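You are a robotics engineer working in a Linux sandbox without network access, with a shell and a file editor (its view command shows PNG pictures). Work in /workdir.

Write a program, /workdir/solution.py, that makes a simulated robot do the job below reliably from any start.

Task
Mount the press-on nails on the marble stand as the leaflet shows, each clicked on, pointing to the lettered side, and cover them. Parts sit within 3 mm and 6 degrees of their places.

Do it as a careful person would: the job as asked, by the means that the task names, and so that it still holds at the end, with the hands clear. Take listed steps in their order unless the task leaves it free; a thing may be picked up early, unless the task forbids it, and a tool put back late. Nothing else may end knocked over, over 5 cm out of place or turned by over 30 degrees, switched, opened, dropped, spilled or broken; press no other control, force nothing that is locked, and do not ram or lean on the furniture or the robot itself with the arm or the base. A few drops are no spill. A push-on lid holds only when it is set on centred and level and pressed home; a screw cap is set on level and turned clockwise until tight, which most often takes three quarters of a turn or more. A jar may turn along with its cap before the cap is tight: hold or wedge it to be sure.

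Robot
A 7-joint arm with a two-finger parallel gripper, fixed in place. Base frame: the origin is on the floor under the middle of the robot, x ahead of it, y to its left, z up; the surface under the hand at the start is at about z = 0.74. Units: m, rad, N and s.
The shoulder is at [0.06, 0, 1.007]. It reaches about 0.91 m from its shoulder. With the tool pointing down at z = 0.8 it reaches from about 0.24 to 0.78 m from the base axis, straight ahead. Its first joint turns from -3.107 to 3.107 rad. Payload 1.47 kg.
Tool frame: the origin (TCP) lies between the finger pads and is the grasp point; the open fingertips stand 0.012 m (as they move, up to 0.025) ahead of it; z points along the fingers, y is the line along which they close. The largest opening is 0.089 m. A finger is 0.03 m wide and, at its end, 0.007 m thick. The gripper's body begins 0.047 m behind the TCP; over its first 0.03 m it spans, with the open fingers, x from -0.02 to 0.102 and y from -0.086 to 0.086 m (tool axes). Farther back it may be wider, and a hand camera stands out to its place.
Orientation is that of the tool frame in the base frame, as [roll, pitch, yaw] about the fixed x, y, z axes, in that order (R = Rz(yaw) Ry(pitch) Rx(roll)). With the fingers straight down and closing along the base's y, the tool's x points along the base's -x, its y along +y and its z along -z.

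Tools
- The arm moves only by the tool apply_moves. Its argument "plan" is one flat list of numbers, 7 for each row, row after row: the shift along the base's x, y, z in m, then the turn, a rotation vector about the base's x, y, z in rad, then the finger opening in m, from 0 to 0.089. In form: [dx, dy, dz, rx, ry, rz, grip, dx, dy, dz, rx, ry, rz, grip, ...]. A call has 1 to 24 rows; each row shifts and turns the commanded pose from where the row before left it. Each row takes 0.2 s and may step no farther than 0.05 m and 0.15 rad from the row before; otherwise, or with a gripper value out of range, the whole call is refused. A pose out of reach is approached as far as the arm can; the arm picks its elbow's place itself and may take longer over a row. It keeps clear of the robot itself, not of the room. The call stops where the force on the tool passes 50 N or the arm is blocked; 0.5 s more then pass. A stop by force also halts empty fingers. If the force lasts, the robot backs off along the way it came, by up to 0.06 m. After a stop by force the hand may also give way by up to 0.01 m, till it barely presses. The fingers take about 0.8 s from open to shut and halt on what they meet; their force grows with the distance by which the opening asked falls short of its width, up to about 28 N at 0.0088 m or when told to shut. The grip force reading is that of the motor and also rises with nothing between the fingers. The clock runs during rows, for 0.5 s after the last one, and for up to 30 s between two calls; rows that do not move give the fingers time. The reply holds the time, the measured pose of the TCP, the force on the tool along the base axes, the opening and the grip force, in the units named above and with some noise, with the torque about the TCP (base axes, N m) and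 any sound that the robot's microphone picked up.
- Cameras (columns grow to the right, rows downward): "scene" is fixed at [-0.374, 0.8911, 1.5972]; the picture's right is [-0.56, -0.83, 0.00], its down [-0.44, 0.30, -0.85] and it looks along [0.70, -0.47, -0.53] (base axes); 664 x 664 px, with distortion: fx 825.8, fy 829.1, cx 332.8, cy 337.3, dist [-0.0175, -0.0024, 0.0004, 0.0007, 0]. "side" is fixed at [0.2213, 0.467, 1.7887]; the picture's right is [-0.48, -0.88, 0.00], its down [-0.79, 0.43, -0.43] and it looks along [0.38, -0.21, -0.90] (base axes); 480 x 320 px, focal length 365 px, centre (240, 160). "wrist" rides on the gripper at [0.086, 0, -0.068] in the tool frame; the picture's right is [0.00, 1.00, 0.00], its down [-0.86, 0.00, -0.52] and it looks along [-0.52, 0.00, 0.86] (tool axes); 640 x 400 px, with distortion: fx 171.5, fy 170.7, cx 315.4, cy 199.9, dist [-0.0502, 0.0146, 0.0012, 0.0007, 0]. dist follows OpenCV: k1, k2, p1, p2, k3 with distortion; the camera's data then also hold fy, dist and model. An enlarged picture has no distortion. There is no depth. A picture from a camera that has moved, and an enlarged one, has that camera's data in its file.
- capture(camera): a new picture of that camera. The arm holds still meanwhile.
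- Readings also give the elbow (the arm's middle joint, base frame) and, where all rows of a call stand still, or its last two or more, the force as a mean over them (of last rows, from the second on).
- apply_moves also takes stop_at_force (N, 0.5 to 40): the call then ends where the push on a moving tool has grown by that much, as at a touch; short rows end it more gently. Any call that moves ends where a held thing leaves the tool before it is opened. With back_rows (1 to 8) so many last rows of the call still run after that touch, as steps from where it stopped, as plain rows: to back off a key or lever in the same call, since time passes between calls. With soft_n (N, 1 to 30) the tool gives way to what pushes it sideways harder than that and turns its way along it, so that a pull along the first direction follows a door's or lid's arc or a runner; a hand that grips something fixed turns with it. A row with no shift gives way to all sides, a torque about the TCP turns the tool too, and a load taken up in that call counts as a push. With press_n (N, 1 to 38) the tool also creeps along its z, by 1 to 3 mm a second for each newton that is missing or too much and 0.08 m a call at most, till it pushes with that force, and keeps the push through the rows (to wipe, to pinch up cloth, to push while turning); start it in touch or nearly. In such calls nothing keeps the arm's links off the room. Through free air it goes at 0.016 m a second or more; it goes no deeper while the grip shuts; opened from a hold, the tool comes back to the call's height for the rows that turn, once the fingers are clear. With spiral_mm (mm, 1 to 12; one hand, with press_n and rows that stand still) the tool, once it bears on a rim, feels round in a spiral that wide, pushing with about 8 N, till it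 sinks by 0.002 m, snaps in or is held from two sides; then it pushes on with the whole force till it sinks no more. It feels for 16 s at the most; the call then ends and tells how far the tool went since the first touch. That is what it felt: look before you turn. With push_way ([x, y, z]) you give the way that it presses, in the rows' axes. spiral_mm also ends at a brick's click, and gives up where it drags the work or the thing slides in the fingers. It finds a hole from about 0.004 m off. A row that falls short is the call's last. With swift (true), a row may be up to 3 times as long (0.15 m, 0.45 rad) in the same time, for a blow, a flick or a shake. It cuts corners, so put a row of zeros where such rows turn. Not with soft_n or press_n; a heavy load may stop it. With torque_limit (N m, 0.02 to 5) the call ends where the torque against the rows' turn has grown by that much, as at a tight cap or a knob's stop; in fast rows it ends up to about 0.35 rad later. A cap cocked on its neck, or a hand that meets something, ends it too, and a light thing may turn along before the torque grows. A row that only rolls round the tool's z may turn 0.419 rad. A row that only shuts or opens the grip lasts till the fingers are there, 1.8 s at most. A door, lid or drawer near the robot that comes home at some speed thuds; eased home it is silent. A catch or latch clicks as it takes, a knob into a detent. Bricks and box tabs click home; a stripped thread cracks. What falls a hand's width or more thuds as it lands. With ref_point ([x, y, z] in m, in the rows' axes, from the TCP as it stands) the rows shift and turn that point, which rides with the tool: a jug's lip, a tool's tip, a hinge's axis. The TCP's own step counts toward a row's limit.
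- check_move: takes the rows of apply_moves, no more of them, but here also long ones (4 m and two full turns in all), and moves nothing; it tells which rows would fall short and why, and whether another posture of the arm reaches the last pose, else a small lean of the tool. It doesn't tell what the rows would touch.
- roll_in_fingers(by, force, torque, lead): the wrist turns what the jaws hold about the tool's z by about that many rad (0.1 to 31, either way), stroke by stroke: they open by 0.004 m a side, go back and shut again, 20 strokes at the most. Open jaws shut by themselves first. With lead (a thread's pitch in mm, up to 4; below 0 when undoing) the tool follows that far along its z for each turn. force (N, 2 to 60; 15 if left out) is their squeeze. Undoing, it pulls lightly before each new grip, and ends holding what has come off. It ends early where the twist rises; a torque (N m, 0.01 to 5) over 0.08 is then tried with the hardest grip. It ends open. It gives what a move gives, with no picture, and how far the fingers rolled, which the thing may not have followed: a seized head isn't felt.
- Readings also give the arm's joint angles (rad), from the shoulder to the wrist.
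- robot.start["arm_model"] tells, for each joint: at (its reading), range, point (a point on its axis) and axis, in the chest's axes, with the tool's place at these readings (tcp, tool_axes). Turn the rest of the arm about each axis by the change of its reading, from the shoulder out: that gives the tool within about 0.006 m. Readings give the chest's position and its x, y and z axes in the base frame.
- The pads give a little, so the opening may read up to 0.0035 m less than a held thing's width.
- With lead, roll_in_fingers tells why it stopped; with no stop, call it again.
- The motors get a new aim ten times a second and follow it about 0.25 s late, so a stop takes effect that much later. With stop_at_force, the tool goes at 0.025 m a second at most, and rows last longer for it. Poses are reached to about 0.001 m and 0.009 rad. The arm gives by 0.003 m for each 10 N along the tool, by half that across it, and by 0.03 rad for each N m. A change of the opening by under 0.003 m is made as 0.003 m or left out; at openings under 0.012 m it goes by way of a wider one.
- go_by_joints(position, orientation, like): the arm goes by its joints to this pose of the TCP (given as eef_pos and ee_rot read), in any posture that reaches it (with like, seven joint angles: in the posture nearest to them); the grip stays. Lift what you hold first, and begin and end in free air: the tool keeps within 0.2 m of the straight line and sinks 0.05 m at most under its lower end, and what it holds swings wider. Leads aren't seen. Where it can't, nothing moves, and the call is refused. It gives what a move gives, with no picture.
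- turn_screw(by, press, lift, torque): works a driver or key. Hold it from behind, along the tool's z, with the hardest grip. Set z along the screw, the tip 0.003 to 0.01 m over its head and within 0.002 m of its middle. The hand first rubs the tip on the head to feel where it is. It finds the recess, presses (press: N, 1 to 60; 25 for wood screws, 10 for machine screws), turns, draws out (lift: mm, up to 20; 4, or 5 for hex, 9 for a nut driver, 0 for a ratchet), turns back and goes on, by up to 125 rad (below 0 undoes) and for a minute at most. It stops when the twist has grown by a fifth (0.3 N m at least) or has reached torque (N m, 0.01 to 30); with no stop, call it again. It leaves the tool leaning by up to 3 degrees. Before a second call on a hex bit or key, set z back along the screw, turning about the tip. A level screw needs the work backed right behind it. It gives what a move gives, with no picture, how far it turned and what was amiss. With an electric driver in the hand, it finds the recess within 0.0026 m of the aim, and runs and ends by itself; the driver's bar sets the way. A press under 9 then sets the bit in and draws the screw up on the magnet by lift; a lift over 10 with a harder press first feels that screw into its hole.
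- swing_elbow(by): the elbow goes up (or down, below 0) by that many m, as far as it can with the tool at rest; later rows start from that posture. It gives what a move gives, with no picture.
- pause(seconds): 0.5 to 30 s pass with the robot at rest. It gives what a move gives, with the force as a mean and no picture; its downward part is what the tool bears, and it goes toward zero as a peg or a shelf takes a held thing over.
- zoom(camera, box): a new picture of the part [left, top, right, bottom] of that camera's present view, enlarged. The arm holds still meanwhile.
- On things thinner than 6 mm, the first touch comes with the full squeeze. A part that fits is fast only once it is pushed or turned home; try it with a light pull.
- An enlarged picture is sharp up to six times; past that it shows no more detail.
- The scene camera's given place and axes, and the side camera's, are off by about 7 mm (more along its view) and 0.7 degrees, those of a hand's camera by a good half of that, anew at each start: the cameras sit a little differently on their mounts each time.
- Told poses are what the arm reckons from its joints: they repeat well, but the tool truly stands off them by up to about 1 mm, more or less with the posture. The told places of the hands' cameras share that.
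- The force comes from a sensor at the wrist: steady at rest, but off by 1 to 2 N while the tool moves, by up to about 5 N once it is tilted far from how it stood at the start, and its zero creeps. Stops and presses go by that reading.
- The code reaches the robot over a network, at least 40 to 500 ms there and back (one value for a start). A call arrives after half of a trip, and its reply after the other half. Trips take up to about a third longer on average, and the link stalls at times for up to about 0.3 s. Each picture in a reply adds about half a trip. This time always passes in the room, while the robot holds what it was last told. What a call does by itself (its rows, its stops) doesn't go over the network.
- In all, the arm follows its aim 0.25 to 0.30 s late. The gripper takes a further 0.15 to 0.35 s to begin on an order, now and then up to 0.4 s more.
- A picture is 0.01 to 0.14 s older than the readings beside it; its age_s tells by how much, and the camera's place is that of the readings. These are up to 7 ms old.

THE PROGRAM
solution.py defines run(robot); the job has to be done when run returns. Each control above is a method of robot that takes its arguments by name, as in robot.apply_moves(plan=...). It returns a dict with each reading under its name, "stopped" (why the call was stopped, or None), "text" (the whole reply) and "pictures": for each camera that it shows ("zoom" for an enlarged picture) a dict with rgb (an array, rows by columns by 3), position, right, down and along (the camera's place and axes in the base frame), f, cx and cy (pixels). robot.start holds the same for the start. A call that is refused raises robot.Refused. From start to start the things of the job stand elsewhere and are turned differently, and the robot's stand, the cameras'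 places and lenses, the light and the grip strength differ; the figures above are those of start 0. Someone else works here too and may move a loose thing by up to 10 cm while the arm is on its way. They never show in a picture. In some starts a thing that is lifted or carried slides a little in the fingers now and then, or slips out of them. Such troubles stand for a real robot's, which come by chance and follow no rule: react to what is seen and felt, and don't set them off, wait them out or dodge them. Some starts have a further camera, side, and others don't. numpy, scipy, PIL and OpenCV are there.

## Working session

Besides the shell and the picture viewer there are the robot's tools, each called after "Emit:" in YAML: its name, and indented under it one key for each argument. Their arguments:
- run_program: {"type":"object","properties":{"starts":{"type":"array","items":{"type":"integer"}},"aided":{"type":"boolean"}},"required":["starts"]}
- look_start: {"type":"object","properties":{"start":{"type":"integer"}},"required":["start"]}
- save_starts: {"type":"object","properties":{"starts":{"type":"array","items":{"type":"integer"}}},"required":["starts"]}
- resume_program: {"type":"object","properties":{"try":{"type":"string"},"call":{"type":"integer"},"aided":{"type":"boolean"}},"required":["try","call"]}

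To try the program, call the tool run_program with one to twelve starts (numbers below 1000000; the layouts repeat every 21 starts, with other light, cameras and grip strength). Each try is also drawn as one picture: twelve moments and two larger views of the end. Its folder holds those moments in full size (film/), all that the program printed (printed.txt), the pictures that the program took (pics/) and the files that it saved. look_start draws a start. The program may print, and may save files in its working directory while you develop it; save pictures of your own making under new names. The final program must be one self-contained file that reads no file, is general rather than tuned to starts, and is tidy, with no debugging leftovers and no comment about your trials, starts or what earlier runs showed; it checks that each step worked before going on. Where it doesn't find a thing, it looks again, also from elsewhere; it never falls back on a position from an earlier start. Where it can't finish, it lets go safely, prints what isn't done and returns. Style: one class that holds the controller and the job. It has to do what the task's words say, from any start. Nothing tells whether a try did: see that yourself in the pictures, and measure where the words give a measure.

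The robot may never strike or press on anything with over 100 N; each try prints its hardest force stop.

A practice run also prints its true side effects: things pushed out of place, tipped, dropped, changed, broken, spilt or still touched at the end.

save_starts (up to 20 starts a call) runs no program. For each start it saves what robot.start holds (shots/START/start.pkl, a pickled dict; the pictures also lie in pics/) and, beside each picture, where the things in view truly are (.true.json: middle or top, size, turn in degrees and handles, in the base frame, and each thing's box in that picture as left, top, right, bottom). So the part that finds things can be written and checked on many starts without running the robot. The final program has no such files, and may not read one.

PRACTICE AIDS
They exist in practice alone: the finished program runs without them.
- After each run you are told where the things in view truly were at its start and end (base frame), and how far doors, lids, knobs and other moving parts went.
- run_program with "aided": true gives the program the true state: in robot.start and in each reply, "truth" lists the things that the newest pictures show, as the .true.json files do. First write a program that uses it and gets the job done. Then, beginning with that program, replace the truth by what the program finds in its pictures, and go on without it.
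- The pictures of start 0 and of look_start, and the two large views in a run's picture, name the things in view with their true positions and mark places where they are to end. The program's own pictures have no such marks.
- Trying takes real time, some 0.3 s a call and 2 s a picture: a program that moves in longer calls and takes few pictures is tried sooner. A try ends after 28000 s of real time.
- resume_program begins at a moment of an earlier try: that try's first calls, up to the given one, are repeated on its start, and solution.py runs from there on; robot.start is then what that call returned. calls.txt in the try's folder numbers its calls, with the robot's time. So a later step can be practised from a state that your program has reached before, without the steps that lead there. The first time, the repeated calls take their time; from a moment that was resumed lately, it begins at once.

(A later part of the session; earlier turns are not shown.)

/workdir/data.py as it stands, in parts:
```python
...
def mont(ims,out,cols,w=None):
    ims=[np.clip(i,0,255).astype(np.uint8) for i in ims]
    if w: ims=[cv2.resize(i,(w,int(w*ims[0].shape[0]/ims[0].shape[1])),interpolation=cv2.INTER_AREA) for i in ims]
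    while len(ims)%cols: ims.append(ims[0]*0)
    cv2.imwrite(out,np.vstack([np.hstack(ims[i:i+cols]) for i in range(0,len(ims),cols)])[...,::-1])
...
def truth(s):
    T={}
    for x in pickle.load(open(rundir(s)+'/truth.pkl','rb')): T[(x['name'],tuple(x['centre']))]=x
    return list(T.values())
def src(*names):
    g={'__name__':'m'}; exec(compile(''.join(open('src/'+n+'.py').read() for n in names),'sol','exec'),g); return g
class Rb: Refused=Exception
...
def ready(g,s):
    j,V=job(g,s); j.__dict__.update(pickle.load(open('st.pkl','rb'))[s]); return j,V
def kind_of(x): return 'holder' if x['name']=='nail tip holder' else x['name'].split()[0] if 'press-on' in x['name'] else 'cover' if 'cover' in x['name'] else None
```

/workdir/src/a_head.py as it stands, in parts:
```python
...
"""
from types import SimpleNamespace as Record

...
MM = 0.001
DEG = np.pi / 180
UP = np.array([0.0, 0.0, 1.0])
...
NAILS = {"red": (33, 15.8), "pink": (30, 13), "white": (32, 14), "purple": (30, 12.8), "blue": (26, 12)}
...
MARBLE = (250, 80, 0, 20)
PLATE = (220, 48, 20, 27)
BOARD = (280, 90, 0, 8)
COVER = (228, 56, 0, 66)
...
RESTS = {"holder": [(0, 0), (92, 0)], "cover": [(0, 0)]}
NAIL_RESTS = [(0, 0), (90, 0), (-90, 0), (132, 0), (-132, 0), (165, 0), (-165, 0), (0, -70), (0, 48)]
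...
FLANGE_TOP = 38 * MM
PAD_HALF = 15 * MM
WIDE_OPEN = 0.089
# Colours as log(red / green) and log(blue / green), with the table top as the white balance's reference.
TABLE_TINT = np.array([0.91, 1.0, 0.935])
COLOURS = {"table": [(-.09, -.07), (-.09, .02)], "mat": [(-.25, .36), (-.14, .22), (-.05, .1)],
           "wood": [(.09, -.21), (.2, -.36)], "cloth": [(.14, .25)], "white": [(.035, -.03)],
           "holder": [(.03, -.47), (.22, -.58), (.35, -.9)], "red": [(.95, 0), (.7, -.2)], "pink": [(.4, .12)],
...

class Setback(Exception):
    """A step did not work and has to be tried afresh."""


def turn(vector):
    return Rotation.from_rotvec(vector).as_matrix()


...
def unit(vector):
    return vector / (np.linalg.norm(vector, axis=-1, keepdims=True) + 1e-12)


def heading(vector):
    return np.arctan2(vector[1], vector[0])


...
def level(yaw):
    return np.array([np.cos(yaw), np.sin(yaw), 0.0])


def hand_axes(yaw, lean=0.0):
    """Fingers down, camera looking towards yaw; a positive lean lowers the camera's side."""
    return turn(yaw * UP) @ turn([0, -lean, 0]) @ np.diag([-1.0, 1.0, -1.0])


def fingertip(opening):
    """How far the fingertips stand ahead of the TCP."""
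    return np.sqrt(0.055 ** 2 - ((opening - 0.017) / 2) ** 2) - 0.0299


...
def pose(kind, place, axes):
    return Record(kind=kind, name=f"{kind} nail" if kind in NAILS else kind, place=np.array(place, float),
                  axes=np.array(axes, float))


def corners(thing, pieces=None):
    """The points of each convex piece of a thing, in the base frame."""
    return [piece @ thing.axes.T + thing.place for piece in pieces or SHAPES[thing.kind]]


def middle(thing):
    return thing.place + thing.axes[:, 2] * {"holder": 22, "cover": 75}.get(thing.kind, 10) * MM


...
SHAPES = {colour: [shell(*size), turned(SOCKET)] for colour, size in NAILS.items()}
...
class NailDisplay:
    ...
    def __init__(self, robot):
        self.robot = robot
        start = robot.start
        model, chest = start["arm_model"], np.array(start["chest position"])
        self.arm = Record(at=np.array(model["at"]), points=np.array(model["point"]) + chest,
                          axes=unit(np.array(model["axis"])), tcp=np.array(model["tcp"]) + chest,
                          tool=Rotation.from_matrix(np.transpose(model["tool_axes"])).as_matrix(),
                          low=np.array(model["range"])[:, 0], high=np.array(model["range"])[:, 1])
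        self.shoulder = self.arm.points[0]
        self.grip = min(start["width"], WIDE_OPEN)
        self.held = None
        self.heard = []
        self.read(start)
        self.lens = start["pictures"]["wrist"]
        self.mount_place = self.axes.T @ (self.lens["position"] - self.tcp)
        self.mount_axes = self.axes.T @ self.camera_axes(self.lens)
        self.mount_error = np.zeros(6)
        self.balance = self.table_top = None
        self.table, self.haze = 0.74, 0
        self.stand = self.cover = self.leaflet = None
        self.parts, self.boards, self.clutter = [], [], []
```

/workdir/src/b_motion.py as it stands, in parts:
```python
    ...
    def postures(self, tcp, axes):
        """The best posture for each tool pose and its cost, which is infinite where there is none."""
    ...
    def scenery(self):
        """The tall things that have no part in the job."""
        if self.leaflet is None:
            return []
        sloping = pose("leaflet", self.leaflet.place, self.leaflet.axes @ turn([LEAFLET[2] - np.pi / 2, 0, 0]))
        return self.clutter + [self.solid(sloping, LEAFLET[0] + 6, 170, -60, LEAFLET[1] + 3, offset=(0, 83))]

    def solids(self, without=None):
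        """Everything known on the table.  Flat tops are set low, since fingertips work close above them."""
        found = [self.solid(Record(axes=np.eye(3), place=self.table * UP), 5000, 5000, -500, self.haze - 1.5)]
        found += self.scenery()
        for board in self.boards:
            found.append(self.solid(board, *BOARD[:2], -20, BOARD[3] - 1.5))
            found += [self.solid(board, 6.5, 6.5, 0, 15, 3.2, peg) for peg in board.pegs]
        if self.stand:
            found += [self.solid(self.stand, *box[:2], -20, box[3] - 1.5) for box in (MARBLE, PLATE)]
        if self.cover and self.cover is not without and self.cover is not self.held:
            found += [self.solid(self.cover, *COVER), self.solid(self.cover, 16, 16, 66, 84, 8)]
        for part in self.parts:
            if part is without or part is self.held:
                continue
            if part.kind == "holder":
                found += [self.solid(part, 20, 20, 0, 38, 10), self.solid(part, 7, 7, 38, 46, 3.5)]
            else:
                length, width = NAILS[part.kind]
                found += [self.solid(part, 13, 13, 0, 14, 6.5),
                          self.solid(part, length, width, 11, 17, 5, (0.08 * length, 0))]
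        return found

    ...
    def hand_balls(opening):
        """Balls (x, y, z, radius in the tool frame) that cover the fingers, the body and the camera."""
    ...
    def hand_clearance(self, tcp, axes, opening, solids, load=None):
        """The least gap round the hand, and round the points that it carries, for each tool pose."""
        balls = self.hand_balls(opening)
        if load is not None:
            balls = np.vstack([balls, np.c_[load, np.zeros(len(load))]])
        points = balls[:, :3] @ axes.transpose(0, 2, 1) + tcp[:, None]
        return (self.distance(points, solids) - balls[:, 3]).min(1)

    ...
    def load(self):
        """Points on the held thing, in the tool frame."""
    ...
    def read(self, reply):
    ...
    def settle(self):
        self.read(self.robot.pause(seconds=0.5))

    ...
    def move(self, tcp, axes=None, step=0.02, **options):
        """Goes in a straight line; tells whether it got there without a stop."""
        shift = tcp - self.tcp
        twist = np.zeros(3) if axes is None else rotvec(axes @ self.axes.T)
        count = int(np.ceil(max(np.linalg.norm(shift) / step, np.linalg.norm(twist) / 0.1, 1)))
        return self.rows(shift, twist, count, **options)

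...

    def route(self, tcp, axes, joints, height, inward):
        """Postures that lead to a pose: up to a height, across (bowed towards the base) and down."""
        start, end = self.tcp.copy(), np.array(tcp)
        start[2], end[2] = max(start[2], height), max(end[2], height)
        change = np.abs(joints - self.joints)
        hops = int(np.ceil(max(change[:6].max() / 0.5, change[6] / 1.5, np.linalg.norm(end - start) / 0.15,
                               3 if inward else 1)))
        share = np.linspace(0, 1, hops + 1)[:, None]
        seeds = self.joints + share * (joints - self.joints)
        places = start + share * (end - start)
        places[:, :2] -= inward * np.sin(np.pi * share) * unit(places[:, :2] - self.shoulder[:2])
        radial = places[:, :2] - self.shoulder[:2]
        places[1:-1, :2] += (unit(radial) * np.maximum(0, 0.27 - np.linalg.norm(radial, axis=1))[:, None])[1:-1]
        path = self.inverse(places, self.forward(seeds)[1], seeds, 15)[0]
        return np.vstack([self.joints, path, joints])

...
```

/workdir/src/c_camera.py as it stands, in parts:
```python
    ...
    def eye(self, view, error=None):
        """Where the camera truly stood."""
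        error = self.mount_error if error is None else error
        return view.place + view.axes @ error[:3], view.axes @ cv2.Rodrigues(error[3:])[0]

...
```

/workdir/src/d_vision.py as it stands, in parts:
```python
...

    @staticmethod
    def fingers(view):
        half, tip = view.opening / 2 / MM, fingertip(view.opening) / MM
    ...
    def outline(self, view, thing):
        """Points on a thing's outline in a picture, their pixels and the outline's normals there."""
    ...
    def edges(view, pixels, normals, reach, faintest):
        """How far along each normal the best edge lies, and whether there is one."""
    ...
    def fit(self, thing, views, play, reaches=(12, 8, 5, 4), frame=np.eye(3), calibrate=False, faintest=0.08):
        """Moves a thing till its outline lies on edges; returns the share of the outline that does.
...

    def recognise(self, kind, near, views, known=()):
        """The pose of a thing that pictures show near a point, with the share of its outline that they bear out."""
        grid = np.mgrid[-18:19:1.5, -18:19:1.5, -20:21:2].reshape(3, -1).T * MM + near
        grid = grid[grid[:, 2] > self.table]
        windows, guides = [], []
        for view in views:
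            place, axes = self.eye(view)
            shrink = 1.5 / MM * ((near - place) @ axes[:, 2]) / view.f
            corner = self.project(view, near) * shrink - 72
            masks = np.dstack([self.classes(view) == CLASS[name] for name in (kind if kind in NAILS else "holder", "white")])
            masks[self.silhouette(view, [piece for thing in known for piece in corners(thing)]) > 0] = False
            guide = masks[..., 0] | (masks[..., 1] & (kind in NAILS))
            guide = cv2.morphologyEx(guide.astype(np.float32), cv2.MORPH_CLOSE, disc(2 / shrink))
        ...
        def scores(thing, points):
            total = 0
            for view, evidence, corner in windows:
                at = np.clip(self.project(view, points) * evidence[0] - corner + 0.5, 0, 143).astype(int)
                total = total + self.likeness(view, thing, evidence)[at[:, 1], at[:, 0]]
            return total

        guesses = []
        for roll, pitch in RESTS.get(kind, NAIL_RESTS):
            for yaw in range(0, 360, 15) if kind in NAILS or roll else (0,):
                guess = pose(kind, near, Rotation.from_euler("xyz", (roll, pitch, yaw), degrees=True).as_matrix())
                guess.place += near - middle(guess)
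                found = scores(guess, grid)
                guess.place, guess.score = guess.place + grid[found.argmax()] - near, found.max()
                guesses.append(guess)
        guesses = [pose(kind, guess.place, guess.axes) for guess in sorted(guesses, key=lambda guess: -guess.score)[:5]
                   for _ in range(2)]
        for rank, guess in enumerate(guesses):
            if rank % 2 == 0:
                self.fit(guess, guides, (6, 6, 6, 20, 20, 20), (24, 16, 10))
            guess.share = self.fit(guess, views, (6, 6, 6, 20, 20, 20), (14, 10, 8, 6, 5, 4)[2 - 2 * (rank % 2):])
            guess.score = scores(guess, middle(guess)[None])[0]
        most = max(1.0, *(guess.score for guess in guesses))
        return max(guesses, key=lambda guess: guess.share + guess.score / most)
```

```bash
cd /workdir && cat >> src/d_vision.py <<'E'

    def face_cover(self, cover, views):
        """Turns the cover about its knob till its faint edges match; returns the share that does."""
        def support(yaw):
            case, strengths = pose("case", cover.place, turn((yaw - 90) * DEG * UP)), [[]]
            for view in views:
                _, pixels, normals = self.outline(view, case)
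                if len(pixels):
                    offsets, seen = self.edges(view, pixels, normals, 4, 0.04)
                    strengths.append(seen & (np.abs(offsets) < 2))
            return np.concatenate(strengths).sum()

        case = pose("case", cover.place, turn((max(range(-90, 90), key=support) - 90) * DEG * UP))
        share = self.fit(case, views, (0.5, 0.5, 0, 0, 0, 2), (5, 4, 4), faintest=0.04)
        cover.axes = case.axes
        return share
E
cat > t9.py <<'E'
from data import *
import time,sys
g=src('a_head','b_motion','c_camera','d_vision','e_survey'); globals().update({k:v for k,v in g.items() if k[0]!='_'})
ims=[]
for s in range(20):
    t0=time.time(); j,V=ready(g,s); C=[x for x in truth(s) if kind_of(x)=='cover'][0]; W=[v for v in V if v.tag=='cover']; L=[v for v in V if v.tag=='leaflet']
    c=j.recognise('cover',np.r_[C['centre'][:2],.815]+[.005,-.004,0],W[:1]+L,[j.leaflet]); z=c.place[2]-.74; sh0=c.share
    m=middle(c); c.place=np.r_[m[:2],.74]; c.axes=np.eye(3); j.fit(c,W,(3,3,0,0,0,0))
    sh=j.face_cover(c,W[:1]); y1=heading(c.axes[:,0])/DEG
    k=pose('cover',c.place,c.axes); s2=j.fit(k,W[1:],(2,2,0,0,0,3)); y2=heading(k.axes[:,0])/DEG
    print(s,'knob %.2f z%.1f'%(sh0,z*1e3),((c.place[:2]-C['centre'][:2])*1e3).round(1),'case %.2f'%sh,'yaw %.2f true %d'%(y1,C['yaw']),'oct %.2f %.2f'%(s2,y2-y1),'%.1fs'%(time.time()-t0))
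    w=W[0]; im=np.clip(w.rgb*j.balance,0,255).astype(np.uint8).copy()
    for u in j.outline(w,pose('case',c.place,c.axes))[1][::4]: cv2.circle(im,tuple(np.round(u).astype(int).tolist()),1,(255,0,0),-1)
    ims.append(im)
mont(ims[:6],'m.png',3)
E
python t9.py
```

```text
0 knob 0.76 z-3.8 [4.7 1.3] case 0.25 yaw -98.33 true -95 oct 0.28 0.48 0.5s
1 knob 0.88 z-3.0 [0.5 1.6] case 0.75 yaw -89.75 true -90 oct 0.84 0.73 0.5s
2 knob 0.88 z0.6 [-1.1  1. ] case 0.67 yaw -91.77 true -92 oct 0.68 0.76 0.4s
3 knob 0.70 z-2.6 [-1.5  1.7] case 0.62 yaw -103.81 true -104 oct 0.73 -0.03 0.4s
4 knob 0.88 z-2.5 [-1.5  0. ] case 0.66 yaw -84.24 true -84 oct 0.82 0.17 0.4s
5 knob 0.94 z0.4 [-2.8 -0.3] case 0.69 yaw -90.22 true -90 oct 0.79 -0.12 0.4s
6 knob 0.92 z-1.0 [ 2.  -0.3] case 0.60 yaw -87.67 true -88 oct 0.87 -0.35 0.4s
7 knob 0.81 z-4.2 [ 0.8 -1. ] case 0.90 yaw -93.14 true -93 oct 0.72 -0.82 0.4s
8 knob 0.88 z-4.7 [ 0.1 -0.3] case 0.67 yaw -102.53 true -103 oct 0.82 -0.19 0.4s
9 knob 0.81 z4.8 [-0.2  0.7] case 0.55 yaw -89.41 true -90 oct 0.81 0.22 0.4s
10 knob 0.90 z-0.1 [1.7 0.1] case 0.76 yaw -92.65 true -93 oct 0.71 0.29 0.4s
11 knob 0.65 z1.6 [-3.  -0.5] case 0.43 yaw -88.24 true -89 oct 0.69 0.18 0.4s
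12 knob 0.88 z-0.6 [-0.7 -0.7] case 0.69 yaw -89.96 true -90 oct 0.84 -0.08 0.4s
13 knob 0.46 z17.5 [-1.6  0.7] case 0.42 yaw -94.91 true -93 oct 0.63 1.10 0.4s
14 knob 0.66 z7.3 [-7.2 -3.6] case 0.35 yaw -99.74 true -99 oct 0.75 0.72 0.4s
15 knob 0.95 z0.4 [-0.3 -1.1] case 0.66 yaw -98.38 true -99 oct 0.88 -0.19 0.4s
16 knob 0.89 z-0.3 [-1.  1.] case 0.65 yaw -94.58 true -95 oct 0.50 0.08 0.4s
17 knob 0.98 z-3.3 [0.4 0.6] case 0.75 yaw -91.19 true -91 oct 0.88 -0.53 0.4s
18 knob 0.89 z-0.2 [-1.6 -0.2] case 0.67 yaw -98.52 true -99 oct 0.79 0.06 0.4s
19 knob 0.88 z2.5 [ 0.1 -1.1] case 0.68 yaw -83.68 true -84 oct 0.81 0.19 0.4s
```

View /workdir/m.png

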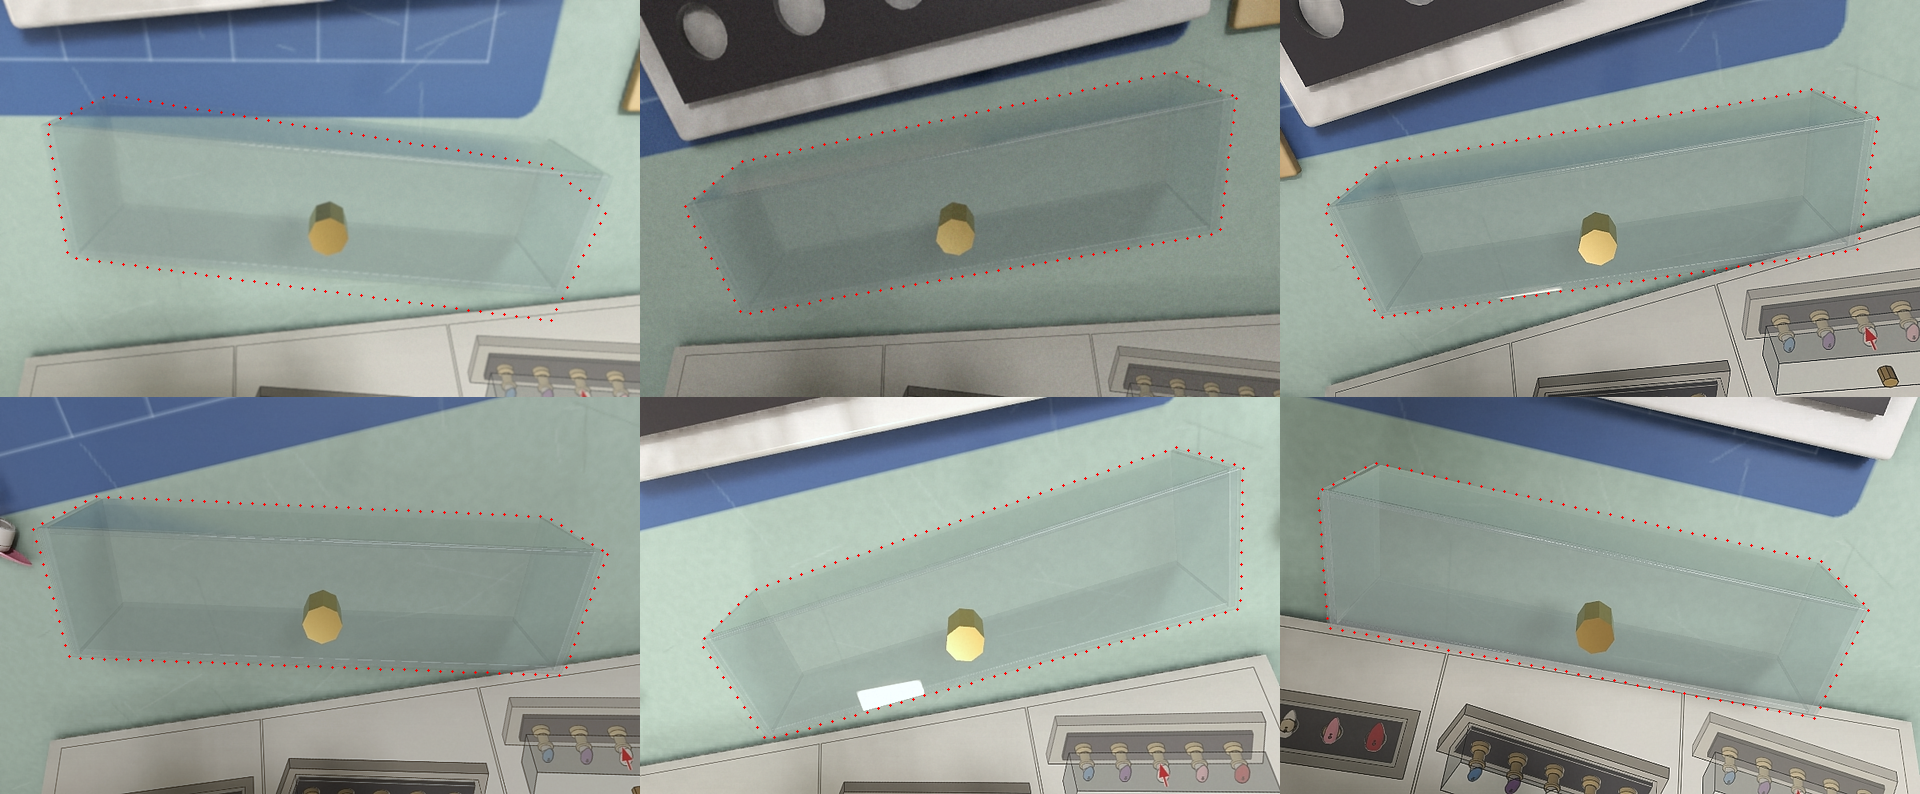

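```bash
cd /workdir && grep -n -A9 "def touch" devlib.py | cut -c1-220; grep -n "press_n\|stop_at_force\|spiral" runs/00[5-9]_start1/solution.py | cut -c1-230 | awk -F: '!s[$3$4]++' | head -12; grep -h -i -B3 -A3 "snap" runs/00*_start1/printed.txt | cut -c1-200 | head -24
```

```text
runs/007_start1/solution.py:119:        d.mv([[0,0,-.001]]*20,stop_at_force=2); d.st('touch %g %g'%(g,lean)); d.up(robot.pause(seconds=.5)); d.st('   ')
runs/007_start1/solution.py:127:    d.mv([[0,0,-.001]]*18,stop_at_force=3); d.st('ins'); d.shot('h_ins',T,.03)
runs/007_start1/solution.py:128:    d.mv([[0,0,-.0005]]*18,stop_at_force=15); d.st('ins2')
runs/007_start1/solution.py:136:        d.mv([[0,0,-.0007]]*20,stop_at_force=(3,6,8,8)[i]); d.st('ins'); d.shot('n_ins%d'%i,P,.025)
runs/008_start1/solution.py:115:    d.mv([[0,0,-.001]]*18,stop_at_force=3); d.st('ins')
runs/008_start1/solution.py:118:    d.mv([[0,0,-.0005]]*18,stop_at_force=5); d.st('ins2')
runs/008_start1/solution.py:126:        d.mv([[0,0,-.0007]]*20,stop_at_force=(3,6,10,15,25)[i]); d.st('ins'); d.shot('n_ins%d'%i,P,.025)
runs/008_start1/solution.py:132:    d.mv([[0,0,-.001]]*18,stop_at_force=3); d.st('ins %s'%S); d.mv([[0,0,-.0005]]*18,stop_at_force=15); d.st('ins2'); d.go(grip=.03); d.go(S+[0,0,.15]);  d.shot('c_done',S,.09)
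runs/009_start1/solution.py:205:    d.go(d.p+[0,0,.06]); d.jump(p+[0,0,.11],R1); d.go(grip=w+.008); d.go(p+[0,0,.03],R1); d.go(p+[0,0,.003],R1); d.mv([[0,0,-.001]]*10,stop_at_force=2); d.st('touch %s'%p)
runs/009_start1/solution.py:212:    d.go(p2+[0,0,.004],R2,step=.01); d.mv([[0,0,-.001]]*10,stop_at_force=2); d.st('touch %s'%p2); d.mv([[0,0,.0005]])
ins [0.5504, 0.1888, 0.8263] F [0.5, -0.3, 0.8] M [0.02, 0.07, 0.01] w 0.0127 27.5 stopped in row 19: the force on the tool chan  t 61.3
ins [0.5507, 0.1889, 0.8262] F [0.4, -0.1, 1.1] M [0.0, 0.07, 0.0] w 0.0127 27.8 stopped in row 7: the force on the tool chang  t 63.7
ins [0.5509, 0.1884, 0.8262] F [0.3, 0.0, 1.4] M [0.02, 0.04, 0.0] w 0.0127 27.7 stopped in row 10: the force on the tool chan  t 66.8
ins [0.551, 0.1891, 0.825] F [0.1, 0.1, 0.8] M [-0.06, 0.04, 0.0] w 0.0127 27.8 stopped in row 15: the force on the tool chan {'heard': 'snap'} t 70.7
ins [0.5535, 0.1897, 0.8244] F [-3.9, -2.4, 23.6] M [-0.13, 0.22, 0.01] w 0.0127 27.8   t 75.7
pull [0.5533, 0.1896, 0.8244] F [-2.4, -2.0, 20.1] M [-0.12, 0.14, 0.01] w 0.0127 27.6   t 77.3
open [0.553, 0.1895, 0.8248] F [0.1, -0.2, 0.1] M [0.03, 0.02, 0.0] w 0.0236 0.0   t 79.4
```

```bash
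cd /workdir && python - <<'E'
s=open('/workdir/src/d_vision.py').read()
s=s.replace('''    def recognise(self, kind, near, views, known=()):
        """The pose of a thing that pictures show near a point, with the share of its outline that they bear out."""
        grid = np.mgrid[-18:19:1.5, -18:19:1.5, -20:21:2].reshape(3, -1).T * MM + near
        grid = grid[grid[:, 2] > self.table]
''','''    def recognise(self, kind, near, views, known=(), attitude=None):
        """The pose of a thing that pictures show near a point, with the share of its outline that they bear out.

        Where its attitude is given, so is its height, and one picture is enough.
        """
        if attitude is None:
            attitudes = [Rotation.from_euler("xyz", (roll, pitch, yaw), degrees=True).as_matrix()
                         for roll, pitch in RESTS.get(kind, NAIL_RESTS)
                         for yaw in (range(0, 360, 15) if kind in NAILS or roll else (0,))]
            grid, play = np.mgrid[-18:19:1.5, -18:19:1.5, -24:25:2], (6, 6, 6, 20, 20, 20)
        else:
            attitudes, grid, play = [attitude], np.mgrid[-12:13:0.75, -12:13:0.75, :1], (6, 6, 0, 0, 0, 10)
        grid = grid.reshape(3, -1).T * MM + near
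        grid = grid[grid[:, 2] > self.table]
''')
a=s.index("        for roll, pitch in RESTS.get(kind, NAIL_RESTS):"); b=s.index("        guesses = [pose(kind, guess.place")
s=s[:a]+'''        for axes in attitudes:
            guess = pose(kind, near, axes)
            guess.place += near - middle(guess)
            found = scores(guess, grid)
            guess.place, guess.score = guess.place + grid[found.argmax()] - near, found.max()
            guesses.append(guess)
'''+s[b:]
s=s.replace("self.fit(guess, guides, (6, 6, 6, 20, 20, 20), (24","self.fit(guess, guides, play, (24").replace("self.fit(guess, views, (6, 6, 6, 20, 20, 20), (14","self.fit(guess, views, play, (14")
open('/workdir/src/d_vision.py','w').write(s)

s=open('/workdir/src/b_motion.py').read()
a=s.index("    def solids(self"); b=s.index("    @staticmethod\n    def distance")
s=s[:a]+'''    def floors(self):
        """What parts may rest on, with the tops set low, since fingertips work close above them."""
        boxes = [(pose("table", self.table * UP, np.eye(3)), (5000, 5000, 0, self.haze))]
        boxes += [(board, BOARD) for board in self.boards]
        boxes += [(self.stand, box) for box in (MARBLE, PLATE) if self.stand]
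        return [self.solid(thing, *box[:2], -500, box[3] - SKIN / MM) for thing, box in boxes]

    def obstacles(self, without=None):
        """What the hand must not brush."""
        found = self.scenery()
        found += [self.solid(board, 6.5, 6.5, 0, 15, 3.2, peg) for board in self.boards for peg in board.pegs]
        for thing in self.things():
            if thing is without or thing is self.held:
                continue
            if thing.kind == "cover":
                found += [self.solid(thing, *COVER), self.solid(thing, 16, 16, 66, 84, 8)]
            elif thing.kind == "holder":
                found += [self.solid(thing, 20, 20, 0, 38, 10), self.solid(thing, 7, 7, 38, 46, 3.5)]
            else:
                length, width = NAILS[thing.kind]
                found += [self.solid(thing, 13, 13, 0, 14, 6.5),
                          self.solid(thing, length, width, 11, 17, 5, (0.08 * length, 0))]
        return found

    def solids(self, without=None):
        return self.floors() + self.obstacles(without)

    def things(self):
        return self.parts + [self.cover] * bool(self.cover)

    def floor(self, points):
        """The height of what lies under points."""
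        height = np.full(points.shape[:-1], self.table)
        for solid in self.floors()[1:]:
            over = (np.abs((points - solid.centre) @ solid.axes) < solid.half - MM)[..., :2].all(-1)
            height[over] = np.maximum(height[over], solid.centre[2] + solid.half[2] + SKIN)
        return height

'''+s[b:]
s=s.replace('''        seeds = self.joints + share * (joints - self.joints)
''','''        seeds = self.joints + share * (joints - self.joints)
        seeds[:, 6] = np.clip(seeds[:, 6], self.arm.low[6] + 0.3, self.arm.high[6] - 0.3)
''')
s=s.replace('''    def route(self''','''    def reach(self, tcp, axes=None):
        """Goes a short way in free air and takes out what the joints' friction leaves over."""
        for _ in range(3):
            if not self.move(tcp, axes, stop_at_force=6) and np.linalg.norm(tcp - self.tcp) > 3 * MM:
                raise Setback("the hand met something on its way")
            self.settle()
            if np.linalg.norm(tcp - self.tcp) < 0.35 * MM:
                break

    def rise(self, height):
        self.move(self.tcp + height * UP, step=0.012)

    def feel_down(self, depth, force=2.5, step=MM):
        """Goes straight down till the hand meets something; tells whether it did."""
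        goal, met = self.tcp[2] - depth, None
        while self.tcp[2] > goal + 0.3 * MM:
            if self.move(np.r_[self.tcp[:2], goal], step=step, stop_at_force=force):
                self.settle()
                return False
            self.settle()
            if met is not None and met - self.tcp[2] < 0.6 * MM:
                break
            met = self.tcp[2]
        return True

    def route(self''')
open('/workdir/src/b_motion.py','w').write(s)

s=open('/workdir/src/a_head.py').read()
s=s.replace("PAD_HALF = 15 * MM\n","SKIN = 1.5 * MM\n")
s=s.replace('''    return Record(kind=kind, name=f"{kind} nail" if kind in NAILS else kind, place=np.array(place, float),
                  axes=np.array(axes, float))
''','''    return Thing(kind, f"{kind} nail" if kind in NAILS else kind, np.array(place, float), np.array(axes, float))


def tilt(thing):
    return np.arccos(np.clip(thing.axes[2, 2], -1, 1))
''')
s=s.replace('''class Setback(Exception):''','''@dataclass(eq=False)
class Thing:
    """Something on the table: its origin is the middle of its foot, and a nail's x axis points to its tip."""
    kind: str
    name: str
    place: np.ndarray
    axes: np.ndarray
    seat: int = None
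    share: float = 0.0


class Setback(Exception):''')
s=s.replace("from types import","from dataclasses import dataclass\nfrom types import")
open('/workdir/src/a_head.py','w').write(s)
E
cat > src/f_grasp.py <<'E'

    # ---- Choosing a grasp

    @staticmethod
    def grips(thing):
        """The ways to pinch a part: contact point, closing line, width, depths in the pads and what they must miss."""
        x, y, z = np.eye(3)
        if thing.kind == "holder":
            lines = [level(yaw) for yaw in np.arange(0, 180, 15) * DEG] if tilt(thing) < 20 * DEG else [
                thing.axes.T @ unit(np.cross(thing.axes[:, 2], UP))]
            return ([((0, 0, 10.5), line, 19.7, (6, 4), None) for line in lines]
                    + [((0, 0, 36), line, 17.7, (8, 5), (24, 24, 0, 15, 12)) for line in lines])
        length, width = NAILS[thing.kind]
        return [((-1.5, 0, 11), y, max(width, 12.5), (8, 6, 4), None),
                ((0.08 * length, 0, 14.7), x, length, (7, 5, 4, 3.2, 2.5), None),
                ((0, 0, 4.5), x, 12.5, (5, 3.5), (length, width + 2, 10, 18)),
                ((0, 0, 8.3), z, 16.8, (5, 4), None)]

    def upright_grasps(self, thing):
        """Grasps from straight above that fit the way in which a thing is set on the stand."""
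        if tilt(thing) > 3 * DEG:
            return []
        if thing.kind == "holder":
            yaws, width, tips = np.arange(0, 360, 15) * DEG, 19.7 * MM, 9.5 * MM
        elif thing.kind == "cover":
            yaws, width, tips = [heading(thing.axes[:, 1])], 16 * MM, 69 * MM
        else:
            yaws, width, tips = [heading(-thing.axes[:, 0])], max(NAILS[thing.kind][1], 12.5) * MM, 3 * MM
        tcp = thing.place + (tips + fingertip(width)) * UP
        grasps = [Record(tcp=tcp, axes=hand_axes(yaw), width=width, opening=width + 2 * room, cost=cost, put=None,
                         centre=thing.place, line=None if thing.kind not in NAILS else thing.axes[:, 1])
                  for yaw in yaws for room, cost in ROOMS]
        return self.clear_grasps(thing, grasps)

    def clear_grasps(self, thing, grasps):
        """The grasps that the hand can come down to without brushing anything, at a cost for small gaps."""
        floors, obstacles, kept = self.floors(), self.obstacles(thing), []
        for width, opening in {(grasp.width, grasp.opening) for grasp in grasps}:
            group = [grasp for grasp in grasps if (grasp.width, grasp.opening) == (width, opening)]
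            tcp, axes = np.array([grasp.tcp for grasp in group]), np.array([grasp.axes for grasp in group])
            low = np.minimum(*(self.hand_clearance(tcp, axes, span, floors) for span in (width, opening)))
            good = np.flatnonzero(low > SKIN + 0.6 * MM)
            if len(good):
                gap = np.min([self.hand_clearance(tcp[good] + rise * UP, axes[good], opening, obstacles)
                              for rise in (0, 0.012, 0.025)], 0)
                for i, room in zip(good, gap):
                    group[i].cost += 250 * max(0, 8 * MM - room)
                    kept += [group[i]] * int(room > 1.8 * MM)
        return kept

    def turning_grasps(self, thing):
        """Grasps by which a part can be set down elsewhere, more upright if possible, each with the lean to do so."""
        points = np.vstack(corners(thing))[::3]
        ups = np.array([hand_axes(0, lean)[2] for lean in LEANS])
        grasps = []
        for centre, line, width, depths, missed in self.grips(thing):
            centre, line, width = thing.place + thing.axes @ centre * MM, thing.axes @ line, width * MM
            if abs(line[2]) > 0.45:
                continue
            if abs(line[2]) < 0.15:
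                line = unit(line * (1, 1, 0))
            down = unit(line * line[2] - UP)
            frames = [turn(side * line * -lean) @ np.column_stack([np.cross(side * line, down), side * line, down])
                      for side in (1, -1) for lean in LEANS]
            group = [Record(tcp=centre - axes @ (along * MM, 0, fingertip(width) - depth * MM), axes=axes, width=width,
                            opening=width + 2 * room, centre=centre, line=line, frame=(id(frames), index),
                            cost=cost + 0.03 * abs(along) + 2.5 / depth + 3 * abs(line[2]) + 0.3 * bool(missed))
                     for index, axes in enumerate(frames) for along in (-11, -8, -4, 0, 4, 8, 11) for depth in depths
                     for room, cost in ROOMS]
            group = self.clear_grasps(thing, group)
            if not group:
                continue
            tcp, axes = np.array([grasp.tcp for grasp in group]), np.array([grasp.axes for grasp in group])
            balls = self.hand_balls(width)
            lowest = (balls[:, :3] @ ups.T - balls[:, 3:] - 4 * MM * (balls[:, 3:] > 0.01)).min(0)
            under = (((points - tcp[:, None]) @ axes) @ ups.T).min(1)
            drop = np.maximum(0, under - lowest + 0.6 * MM)
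            slant = np.arccos(np.clip((thing.axes[:, 2] @ axes) @ ups.T, -1, 1)) / DEG
            steep = np.abs((thing.axes[:, 0] @ axes) @ ups.T) * (thing.kind in NAILS)
            costs = np.where(slant < (22 if thing.kind in NAILS else 8), slant / 12,
                             np.where(slant < 110, 5 + np.abs(slant - 90) / 20, 8 + slant / 90))
            costs = costs + 5 * steep + 0.5 * drop / MM + 0.3 * np.abs(LEANS) + 1000 * (drop > 3 * MM)
            if missed:
                costs[self.hand_clearance(tcp, axes, width, [self.solid(thing, *missed)]) < 0] += 1000
            best = {}
            for grasp, row in zip(group, costs):
                grasp.cost, grasp.put = grasp.cost + row.min(), LEANS[row.argmin()]
                if grasp.cost < getattr(best.get(grasp.frame), "cost", 1000):
                    best[grasp.frame] = grasp
            grasps += best.values()
        return grasps

    def choose(self, grasps, doubt):
        """The cheapest grasp that the arm reaches.  Doubt varies the choice after a failure."""
        for grasp in grasps:
            grasp.cost += doubt * self.chance.random()
        grasps = sorted(grasps, key=lambda grasp: grasp.cost)
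        for first in range(0, len(grasps), 48):
            batch = grasps[first:first + 48]
            joints, effort = self.postures(np.array([grasp.tcp for grasp in batch]),
                                           np.array([grasp.axes for grasp in batch]))
            total = 0.3 * effort + [grasp.cost for grasp in batch]
            if np.isfinite(total.min()):
                grasp = batch[total.argmin()]
                grasp.joints = joints[total.argmin()]
                return grasp
        return None

    def plan(self, thing):
        doubt = 0.8 * min(self.failures[thing.kind], 4)
        direct = self.choose(self.upright_grasps(thing), doubt)
        if thing.kind == "cover" or direct and direct.cost < 1.6 + doubt:
            return direct
        return self.choose(self.turning_grasps(thing), doubt) or direct
E
python - <<'E'
s=open('/workdir/src/a_head.py').read()
s=s.replace("WIDE_OPEN = 0.089\n","WIDE_OPEN = 0.089\n# Room between each open pad and a part, with its cost, and the leans that the hand can take just above a top.\nROOMS = ((6 * MM, 0.0), (3.5 * MM, 0.5))\nLEANS = np.arange(-62, 39, 4) * DEG\n")
s=s.replace("        self.heard = []\n","        self.heard = []\n        self.failures = Counter()\n        self.chance = np.random.default_rng(0)\n")
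s=s.replace("from dataclasses","from collections import Counter\nfrom dataclasses")
open('/workdir/src/a_head.py','w').write(s)
E
sed -i "s/g={'__name__':'m'}; exec(compile(''.join(open('src\/'+n+'.py').read() for n in names),'sol','exec'),g); return g/open('_m.py','w').write(''.join(open('src\/'+n+'.py').read() for n in names)); import _m; return vars(_m)/" data.py
cat > t10.py <<'E'
from data import *
import time,sys
g=src('a_head','b_motion','c_camera','d_vision','e_survey','f_grasp'); globals().update({k:v for k,v in g.items() if k[0]!='_'})
res=pickle.load(open('res.pkl','rb'))
def world(s):
    j,V=ready(g,s); tr=truth(s); by=lambda n:[x for x in tr if n in x['name']]
    mk=lambda k,x:pose(k,[*x['centre'][:2],.74],turn(x['yaw']*DEG*UP))
    j.cover=mk('cover',by('cover')[0]); j.stand=mk('stand',by('marble')[0]); j.boards=[mk('board',x) for x in by('board')]
    for b,x in zip(j.boards,by('board')): b.pegs=[(i*55,-12) for i in range(-2,3)] if 'nail tip' in x['name'] else []
    got={tuple(x['centre']):p for p,x in res[s]}
    for x in tr:
        k=kind_of(x)
        if k in(None,'cover'): continue
        if tuple(x['centre']) in got and x['tilt']>5: ax=got[tuple(x['centre'])].axes
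        else: ax=turn(x['yaw']*DEG*UP)@turn([x['tilt']*DEG,0,0])@turn([0,0,np.pi/2*(k!='holder')]) if x['tilt']<5 or k=='holder' else turn((x['yaw']+90)*DEG*UP)@turn([x['tilt']*DEG,0,0])
        p=pose(k,x['centre'],ax); p.place-=ax@([0,0,.023] if k=='holder' else [.08*NAILS[k][0]*MM,0,.0083])
        P=np.vstack(corners(p)); p.place[2]-=(P[:,2]-j.floor(P)).min(); j.parts.append(p)
    return j
def show(j,p,gr):
    if gr is None: return 'NONE'
    if gr.put is None: return 'ok' if gr.cost<.3 else 'ok%.1f'%gr.cost
    lean=np.arcsin(gr.axes[2,0]*-1)/DEG; c=(gr.centre-gr.tcp)@gr.axes; out=np.arccos(hand_axes(0,gr.put)[2]@(gr.axes.T@p.axes[:,2]))/DEG
    return 'w%.0f px%.0f d%.1f %d>%d t%d>%d c%.1f'%(gr.width*1e3,c[0]*1e3,(fingertip(gr.width)-c[2])*1e3,round(lean),round(gr.put/DEG),tilt(p)/DEG,out,gr.cost)
if __name__=='__main__':
  for s in ([int(a) for a in sys.argv[1:]] or range(20)):
    j=world(s); t0=time.time(); L=[]
    for p in j.things():
        r=show(j,p,j.plan(p))
        if r!='ok': L.append(p.kind[:4]+' '+r)
    print(s,' | '.join(L),'%.0fs'%(time.time()-t0),flush=True)
E
python t10.py
```

```text
0 hold w18 px-11 d8.0 -62>30 t92>0 c1.1 | hold w18 px0 d8.0 -38>-38 t0>0 c0.8 | hold w18 px-11 d8.0 -62>30 t92>0 c1.1 | pink w30 px-11 d5.0 -62>22 t88>4 c1.3 | blue w26 px-11 d3.2 -62>26 t94>6 c1.8 10s
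1 hold w18 px-11 d8.0 -62>30 t91>0 c1.1 | hold w20 px0 d6.0 -14>-14 t0>0 c0.5 | hold w18 px-11 d8.0 -54>38 t92>0 c1.2 | pink w12 px-11 d5.0 -50>-2 t136>88 c6.3 | blue w26 px-0 d2.5 10>-62 t92>20 c3.3 9s
2 hold w20 px0 d6.0 14>14 t0>0 c0.5 | red w16 px-8 d8.0 -62>-62 t0>0 c0.9 | pink w30 px-11 d2.5 -2>-50 t137>89 c6.7 | blue w17 px-0 d5.0 2>2 t95>95 c5.9 10s
3 hold w18 px8 d5.0 38>-54 t92>0 c1.4 | hold w20 px-4 d6.0 -18>-18 t0>0 c0.6 | hold w18 px-0 d8.0 38>38 t0>0 c0.8 | pink NONE | blue w26 px-11 d2.5 -50>30 t96>16 c2.9 15s
4 hold w18 px-0 d8.0 -30>-30 t0>0 c0.8 | pink w12 px-11 d5.0 -62>2 t161>97 c6.6 | blue w26 px-11 d3.2 -54>26 t94>14 c2.4 9s
5 hold w20 px-0 d6.0 -10>-10 t0>0 c0.5 | red w16 px-0 d6.0 10>10 t0>0 c0.5 | pink w12 px-11 d5.0 -46>2 t136>88 c6.3 | blue w26 px-11 d4.0 -58>26 t93>9 c2.0 10s
6 hold w18 px8 d5.0 38>-54 t92>0 c1.4 | pink w12 px-11 d5.0 -46>2 t137>89 c6.3 | blue w17 px-11 d4.0 -2>-30 t95>95 c6.4 1s
7 hold w20 px-0 d6.0 -6>-6 t0>0 c0.4 | hold w18 px0 d8.0 -30>-30 t0>0 c0.8 | hold w18 px-11 d8.0 -62>30 t91>0 c1.1 | pink w30 px-0 d2.5 18>-62 t88>8 c2.1 | blue w17 px-11 d5.0 -2>-14 t89>89 c7.4 16s
8 hold w20 px-4 d6.0 -22>-22 t0>0 c0.7 | hold w18 px-0 d8.0 -34>-34 t0>0 c0.8 | hold w18 px-11 d8.0 -54>38 t91>0 c1.2 | red w33 px-0 d7.0 18>18 t0>0 c0.5 | pink w30 px-11 d5.0 -58>22 t88>8 c3.1 | blue w26 px4 d2.5 14>-62 t95>19 c4.5 18s
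9 red NONE | pink w12 px-11 d5.0 -46>2 t137>89 c6.3 | whit w32 px-0 d7.0 -18>-18 t0>0 c0.5 | blue w26 px-11 d2.5 -50>30 t94>14 c2.8 4s
10 pink w12 px-11 d5.0 -46>2 t137>89 c6.3 | whit w14 px0 d6.0 -18>-18 t0>0 c0.5 | blue w17 px-0 d5.0 2>2 t95>95 c6.0 3s
11 hold w18 px0 d8.0 -30>-30 t0>0 c0.8 | hold w18 px-0 d8.0 22>22 t0>0 c0.7 | hold w20 px-0 d6.0 -14>-14 t0>0 c0.5 | pink w12 px-11 d3.5 -46>-2 t135>91 c6.5 | blue w12 px-11 d5.0 -6>-2 t93>89 c6.3 20s
12 hold w20 px0 d6.0 6>6 t0>0 c0.4 | hold w20 px4 d6.0 18>18 t0>0 c0.6 | pink w30 px-11 d2.5 -2>-50 t138>90 c6.7 | whit w32 px-0 d7.0 18>18 t0>0 c0.5 | blue w26 px-11 d4.0 -58>26 t93>9 c2.0 18s
13 hold w18 px0 d8.0 -22>-22 t0>0 c0.7 | hold w20 px0 d6.0 -6>-6 t0>0 c0.4 | red ok0.3 | pink w12 px-11 d5.0 -46>2 t138>90 c6.3 | blue w26 px-11 d4.0 -62>26 t95>7 c1.9 13s
14 hold w20 px0 d6.0 -14>-14 t0>0 c0.5 | red w33 px-0 d7.0 18>18 t0>0 c0.5 | pink w30 px-11 d3.2 -58>26 t88>4 c2.8 | blue w17 px0 d5.0 2>2 t91>91 c5.8 8s
15 hold w20 px0 d6.0 -6>-6 t0>0 c0.4 | red w33 px-4 d7.0 -50>-50 t0>0 c0.7 | pink w12 px-11 d3.5 -58>6 t162>98 c6.9 | blue w12 px-11 d3.5 -46>2 t136>88 c7.0 9s
16 pink w12 px-11 d5.0 -46>-2 t135>91 c6.3 | whit w32 px-0 d3.2 -54>-54 t0>0 c2.4 | blue w26 px-11 d3.2 -62>26 t94>6 c1.7 3s
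17 hold w18 px-0 d8.0 -22>-22 t0>0 c0.7 | hold w20 px0 d6.0 6>10 t93>89 c5.5 | pink w12 px-11 d5.0 -46>2 t137>89 c6.2 | blue NONE 9s
18 hold w18 px0 d8.0 -30>-30 t0>0 c0.8 | pink w12 px-11 d5.0 -42>2 t136>92 c6.3 | whit ok0.7 | blue w26 px-11 d3.2 -62>26 t91>3 c1.6 9s
19 red w33 px0 d7.0 -30>-30 t0>0 c0.5 | pink w30 px0 d2.5 14>-62 t86>10 c2.2 | blue w26 px-11 d3.2 -62>26 t91>3 c1.5 3s
```

```bash
cd /workdir && python - <<'E'
s=open('/workdir/src/f_grasp.py').read()
a=s.index("    @staticmethod\n    def grips"); b=s.index("    def upright_grasps")
s=s[:a]+'''    @staticmethod
    def square_pinches(thing):
        """Ways to pinch a part between opposite faces, in its own frame, with the box that the pads have to miss."""
        def pinch(centre, line, width, depths, missed=None):
            return Record(centre=np.multiply(centre, MM), line=line, width=width * MM, skew=np.zeros(3), depths=depths,
                          missed=missed, cost=0.3 * bool(missed))

        x, y, z = np.eye(3)
        if thing.kind == "holder":
            lines = [level(yaw) for yaw in np.arange(0, 180, 20) * DEG] if tilt(thing) < 20 * DEG else [
                thing.axes.T @ unit(np.cross(thing.axes[:, 2], UP))]
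            return ([pinch((0, 0, 10.5), line, 19.7, (6, 4)) for line in lines]
                    + [pinch((0, 0, 36), line, 17.7, (8, 5), (24, 24, 0, 15, 12)) for line in lines])
        length, width = NAILS[thing.kind]
        return [pinch((-1.5, 0, 11), y, max(width, 12.5), (8, 6, 4)), pinch((1, 0, 11), y, max(width, 12.5), (2.5,)),
                pinch((0.08 * length, 0, 14.7), x, length, (7, 5, 4, 3.2, 2.5)),
                pinch((0, 0, 4.5), x, 12.5, (5, 3.5), (length, width + 2, 10, 18)), pinch((0, 0, 8.3), z, 16.8, (5, 4))]

    @staticmethod
    def skew_pinches(thing):
        """Pinches along any level line, between the outermost points, where friction holds them."""
        points, found = np.vstack(SHAPES[thing.kind]), []
        for yaw in np.arange(0, 180, 10) * DEG:
            line = thing.axes.T @ level(yaw)
            span = points @ line
            one, other = points[span > span.max() - 0.4 * MM], points[span < span.min() + 0.4 * MM]
            apart = np.linalg.norm(np.cross(one[:, None] - other, line), axis=2)
            i, j = np.unravel_index(apart.argmin(), apart.shape)
            if apart[i, j] < 0.55 * np.ptp(span):
                found.append(Record(centre=(one[i] + other[j]) / 2, line=line, width=np.ptp(span), missed=None,
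                                    skew=(one[i] - other[j]) / 2, depths=(5, 3.5, 2.2),
                                    cost=1 + 3 * apart[i, j] / np.ptp(span)))
        return found

'''+s[b:]
s=s.replace("def turning_grasps(self, thing):","def turning_grasps(self, thing, pinches):")
a=s.index("        for centre, line, width, depths, missed in self.grips"); b=s.index("            if abs(line[2]) > 0.45")
s=s[:a]+'''        for pinch in pinches:
            centre, line, width = thing.place + thing.axes @ pinch.centre, thing.axes @ pinch.line, pinch.width
'''+s[b:]
a=s.index("            frames = [turn(side"); b=s.index("            group = self.clear_grasps(thing, group)")
s=s[:a]+'''            group = []
            for side, lean in product((1, -1), LEANS):
                axes = turn(side * line * -lean) @ np.column_stack([np.cross(side * line, down), side * line, down])
                skew = np.abs(thing.axes @ pinch.skew @ axes)
                group += [Record(tcp=centre - axes @ (along * MM, 0, fingertip(width) - depth * MM - skew[2]), axes=axes,
                                 width=width, opening=width + 2 * room, centre=centre, line=line, frame=(side, lean),
                                 cost=pinch.cost + cost + 0.03 * abs(along) + 2.5 / depth + 3 * abs(line[2])
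                                 + 0.4 * abs(lean))
                          for along, depth, (room, cost) in product((-11, -8, -4, 0, 4, 8, 11), pinch.depths, ROOMS)
                          if abs(along) + skew[0] / MM < 12 and (abs(along) in (0, 8) or tilt(thing) > 20 * DEG)]
'''+s[b:]
s=s.replace('''            if missed:
                costs[self.hand_clearance(tcp, axes, width, [self.solid(thing, *missed)]) < 0] += 1000''','''            if pinch.missed:
                costs[self.hand_clearance(tcp, axes, width, [self.solid(thing, *pinch.missed)]) < 0] += 1000''')
s=s.replace('''        return self.choose(self.turning_grasps(thing), doubt) or direct
''','''        square = self.choose(self.turning_grasps(thing, self.square_pinches(thing)), doubt)
        if square and square.cost < 7.5 + doubt:
            return square
        skew = self.choose(self.turning_grasps(thing, self.skew_pinches(thing)), doubt)
        return min(filter(None, (square, skew)), key=lambda grasp: grasp.cost, default=None) or direct
''')
s=s.replace("+ 0.3 * np.abs(LEANS)","+ 0.4 * np.abs(LEANS)")
open('/workdir/src/f_grasp.py','w').write(s)
s=open('/workdir/src/a_head.py').read()
s=s.replace("(3.5 * MM, 0.5))","(3.5 * MM, 0.5), (2 * MM, 1.3))").replace("from types","from itertools import product\nfrom types")
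open('/workdir/src/a_head.py','w').write(s)
E
python t10.py 3 7 9 11 15 17
```

```text
3 hold w18 px8 d5.0 38>-54 t92>0 c1.8 | hold w18 px0 d8.0 -18>-18 t0>0 c0.9 | hold w18 px-0 d8.0 30>30 t0>0 c1.0 | pink w17 px-8 d5.1 -2>-14 t87>86 c7.7 | blue w26 px-11 d2.5 -50>30 t96>16 c3.3 15s
7 hold w20 px-0 d6.0 6>6 t0>0 c0.5 | hold w18 px0 d8.0 -30>-30 t0>0 c1.0 | hold w18 px8 d5.0 38>-54 t91>0 c1.7 | pink w30 px-0 d2.5 18>-62 t88>8 c2.3 | blue w17 px-11 d5.0 -2>-14 t89>89 c7.5 12s
9 red w33 px-0 d4.6 -42>-42 t0>0 c2.5 | pink w12 px-11 d5.0 -46>2 t137>89 c6.6 | whit w32 px0 d7.0 -14>-14 t0>0 c0.6 | blue w26 px-11 d2.5 -50>30 t94>14 c3.2 8s
11 hold w18 px0 d8.0 -30>-30 t0>0 c1.0 | hold w18 px-0 d8.0 14>14 t0>0 c0.8 | hold w20 px0 d6.0 -14>-14 t0>0 c0.6 | pink w12 px-11 d3.5 -46>-2 t135>91 c6.8 | blue w12 px-11 d5.0 -6>-2 t93>89 c6.4 13s
15 hold w20 px0 d6.0 -10>-10 t0>0 c0.6 | red w33 px0 d5.0 -42>-42 t0>0 c1.1 | pink w12 px-11 d3.5 -58>6 t162>98 c7.3 | blue w12 px-11 d3.5 -46>2 t136>88 c7.3 7s
17 hold w18 px0 d8.0 -22>-22 t0>0 c0.9 | hold w20 px0 d6.0 2>6 t93>89 c5.5 | pink w30 px-11 d2.5 -2>-50 t137>89 c6.8 | blue NONE 9s
```

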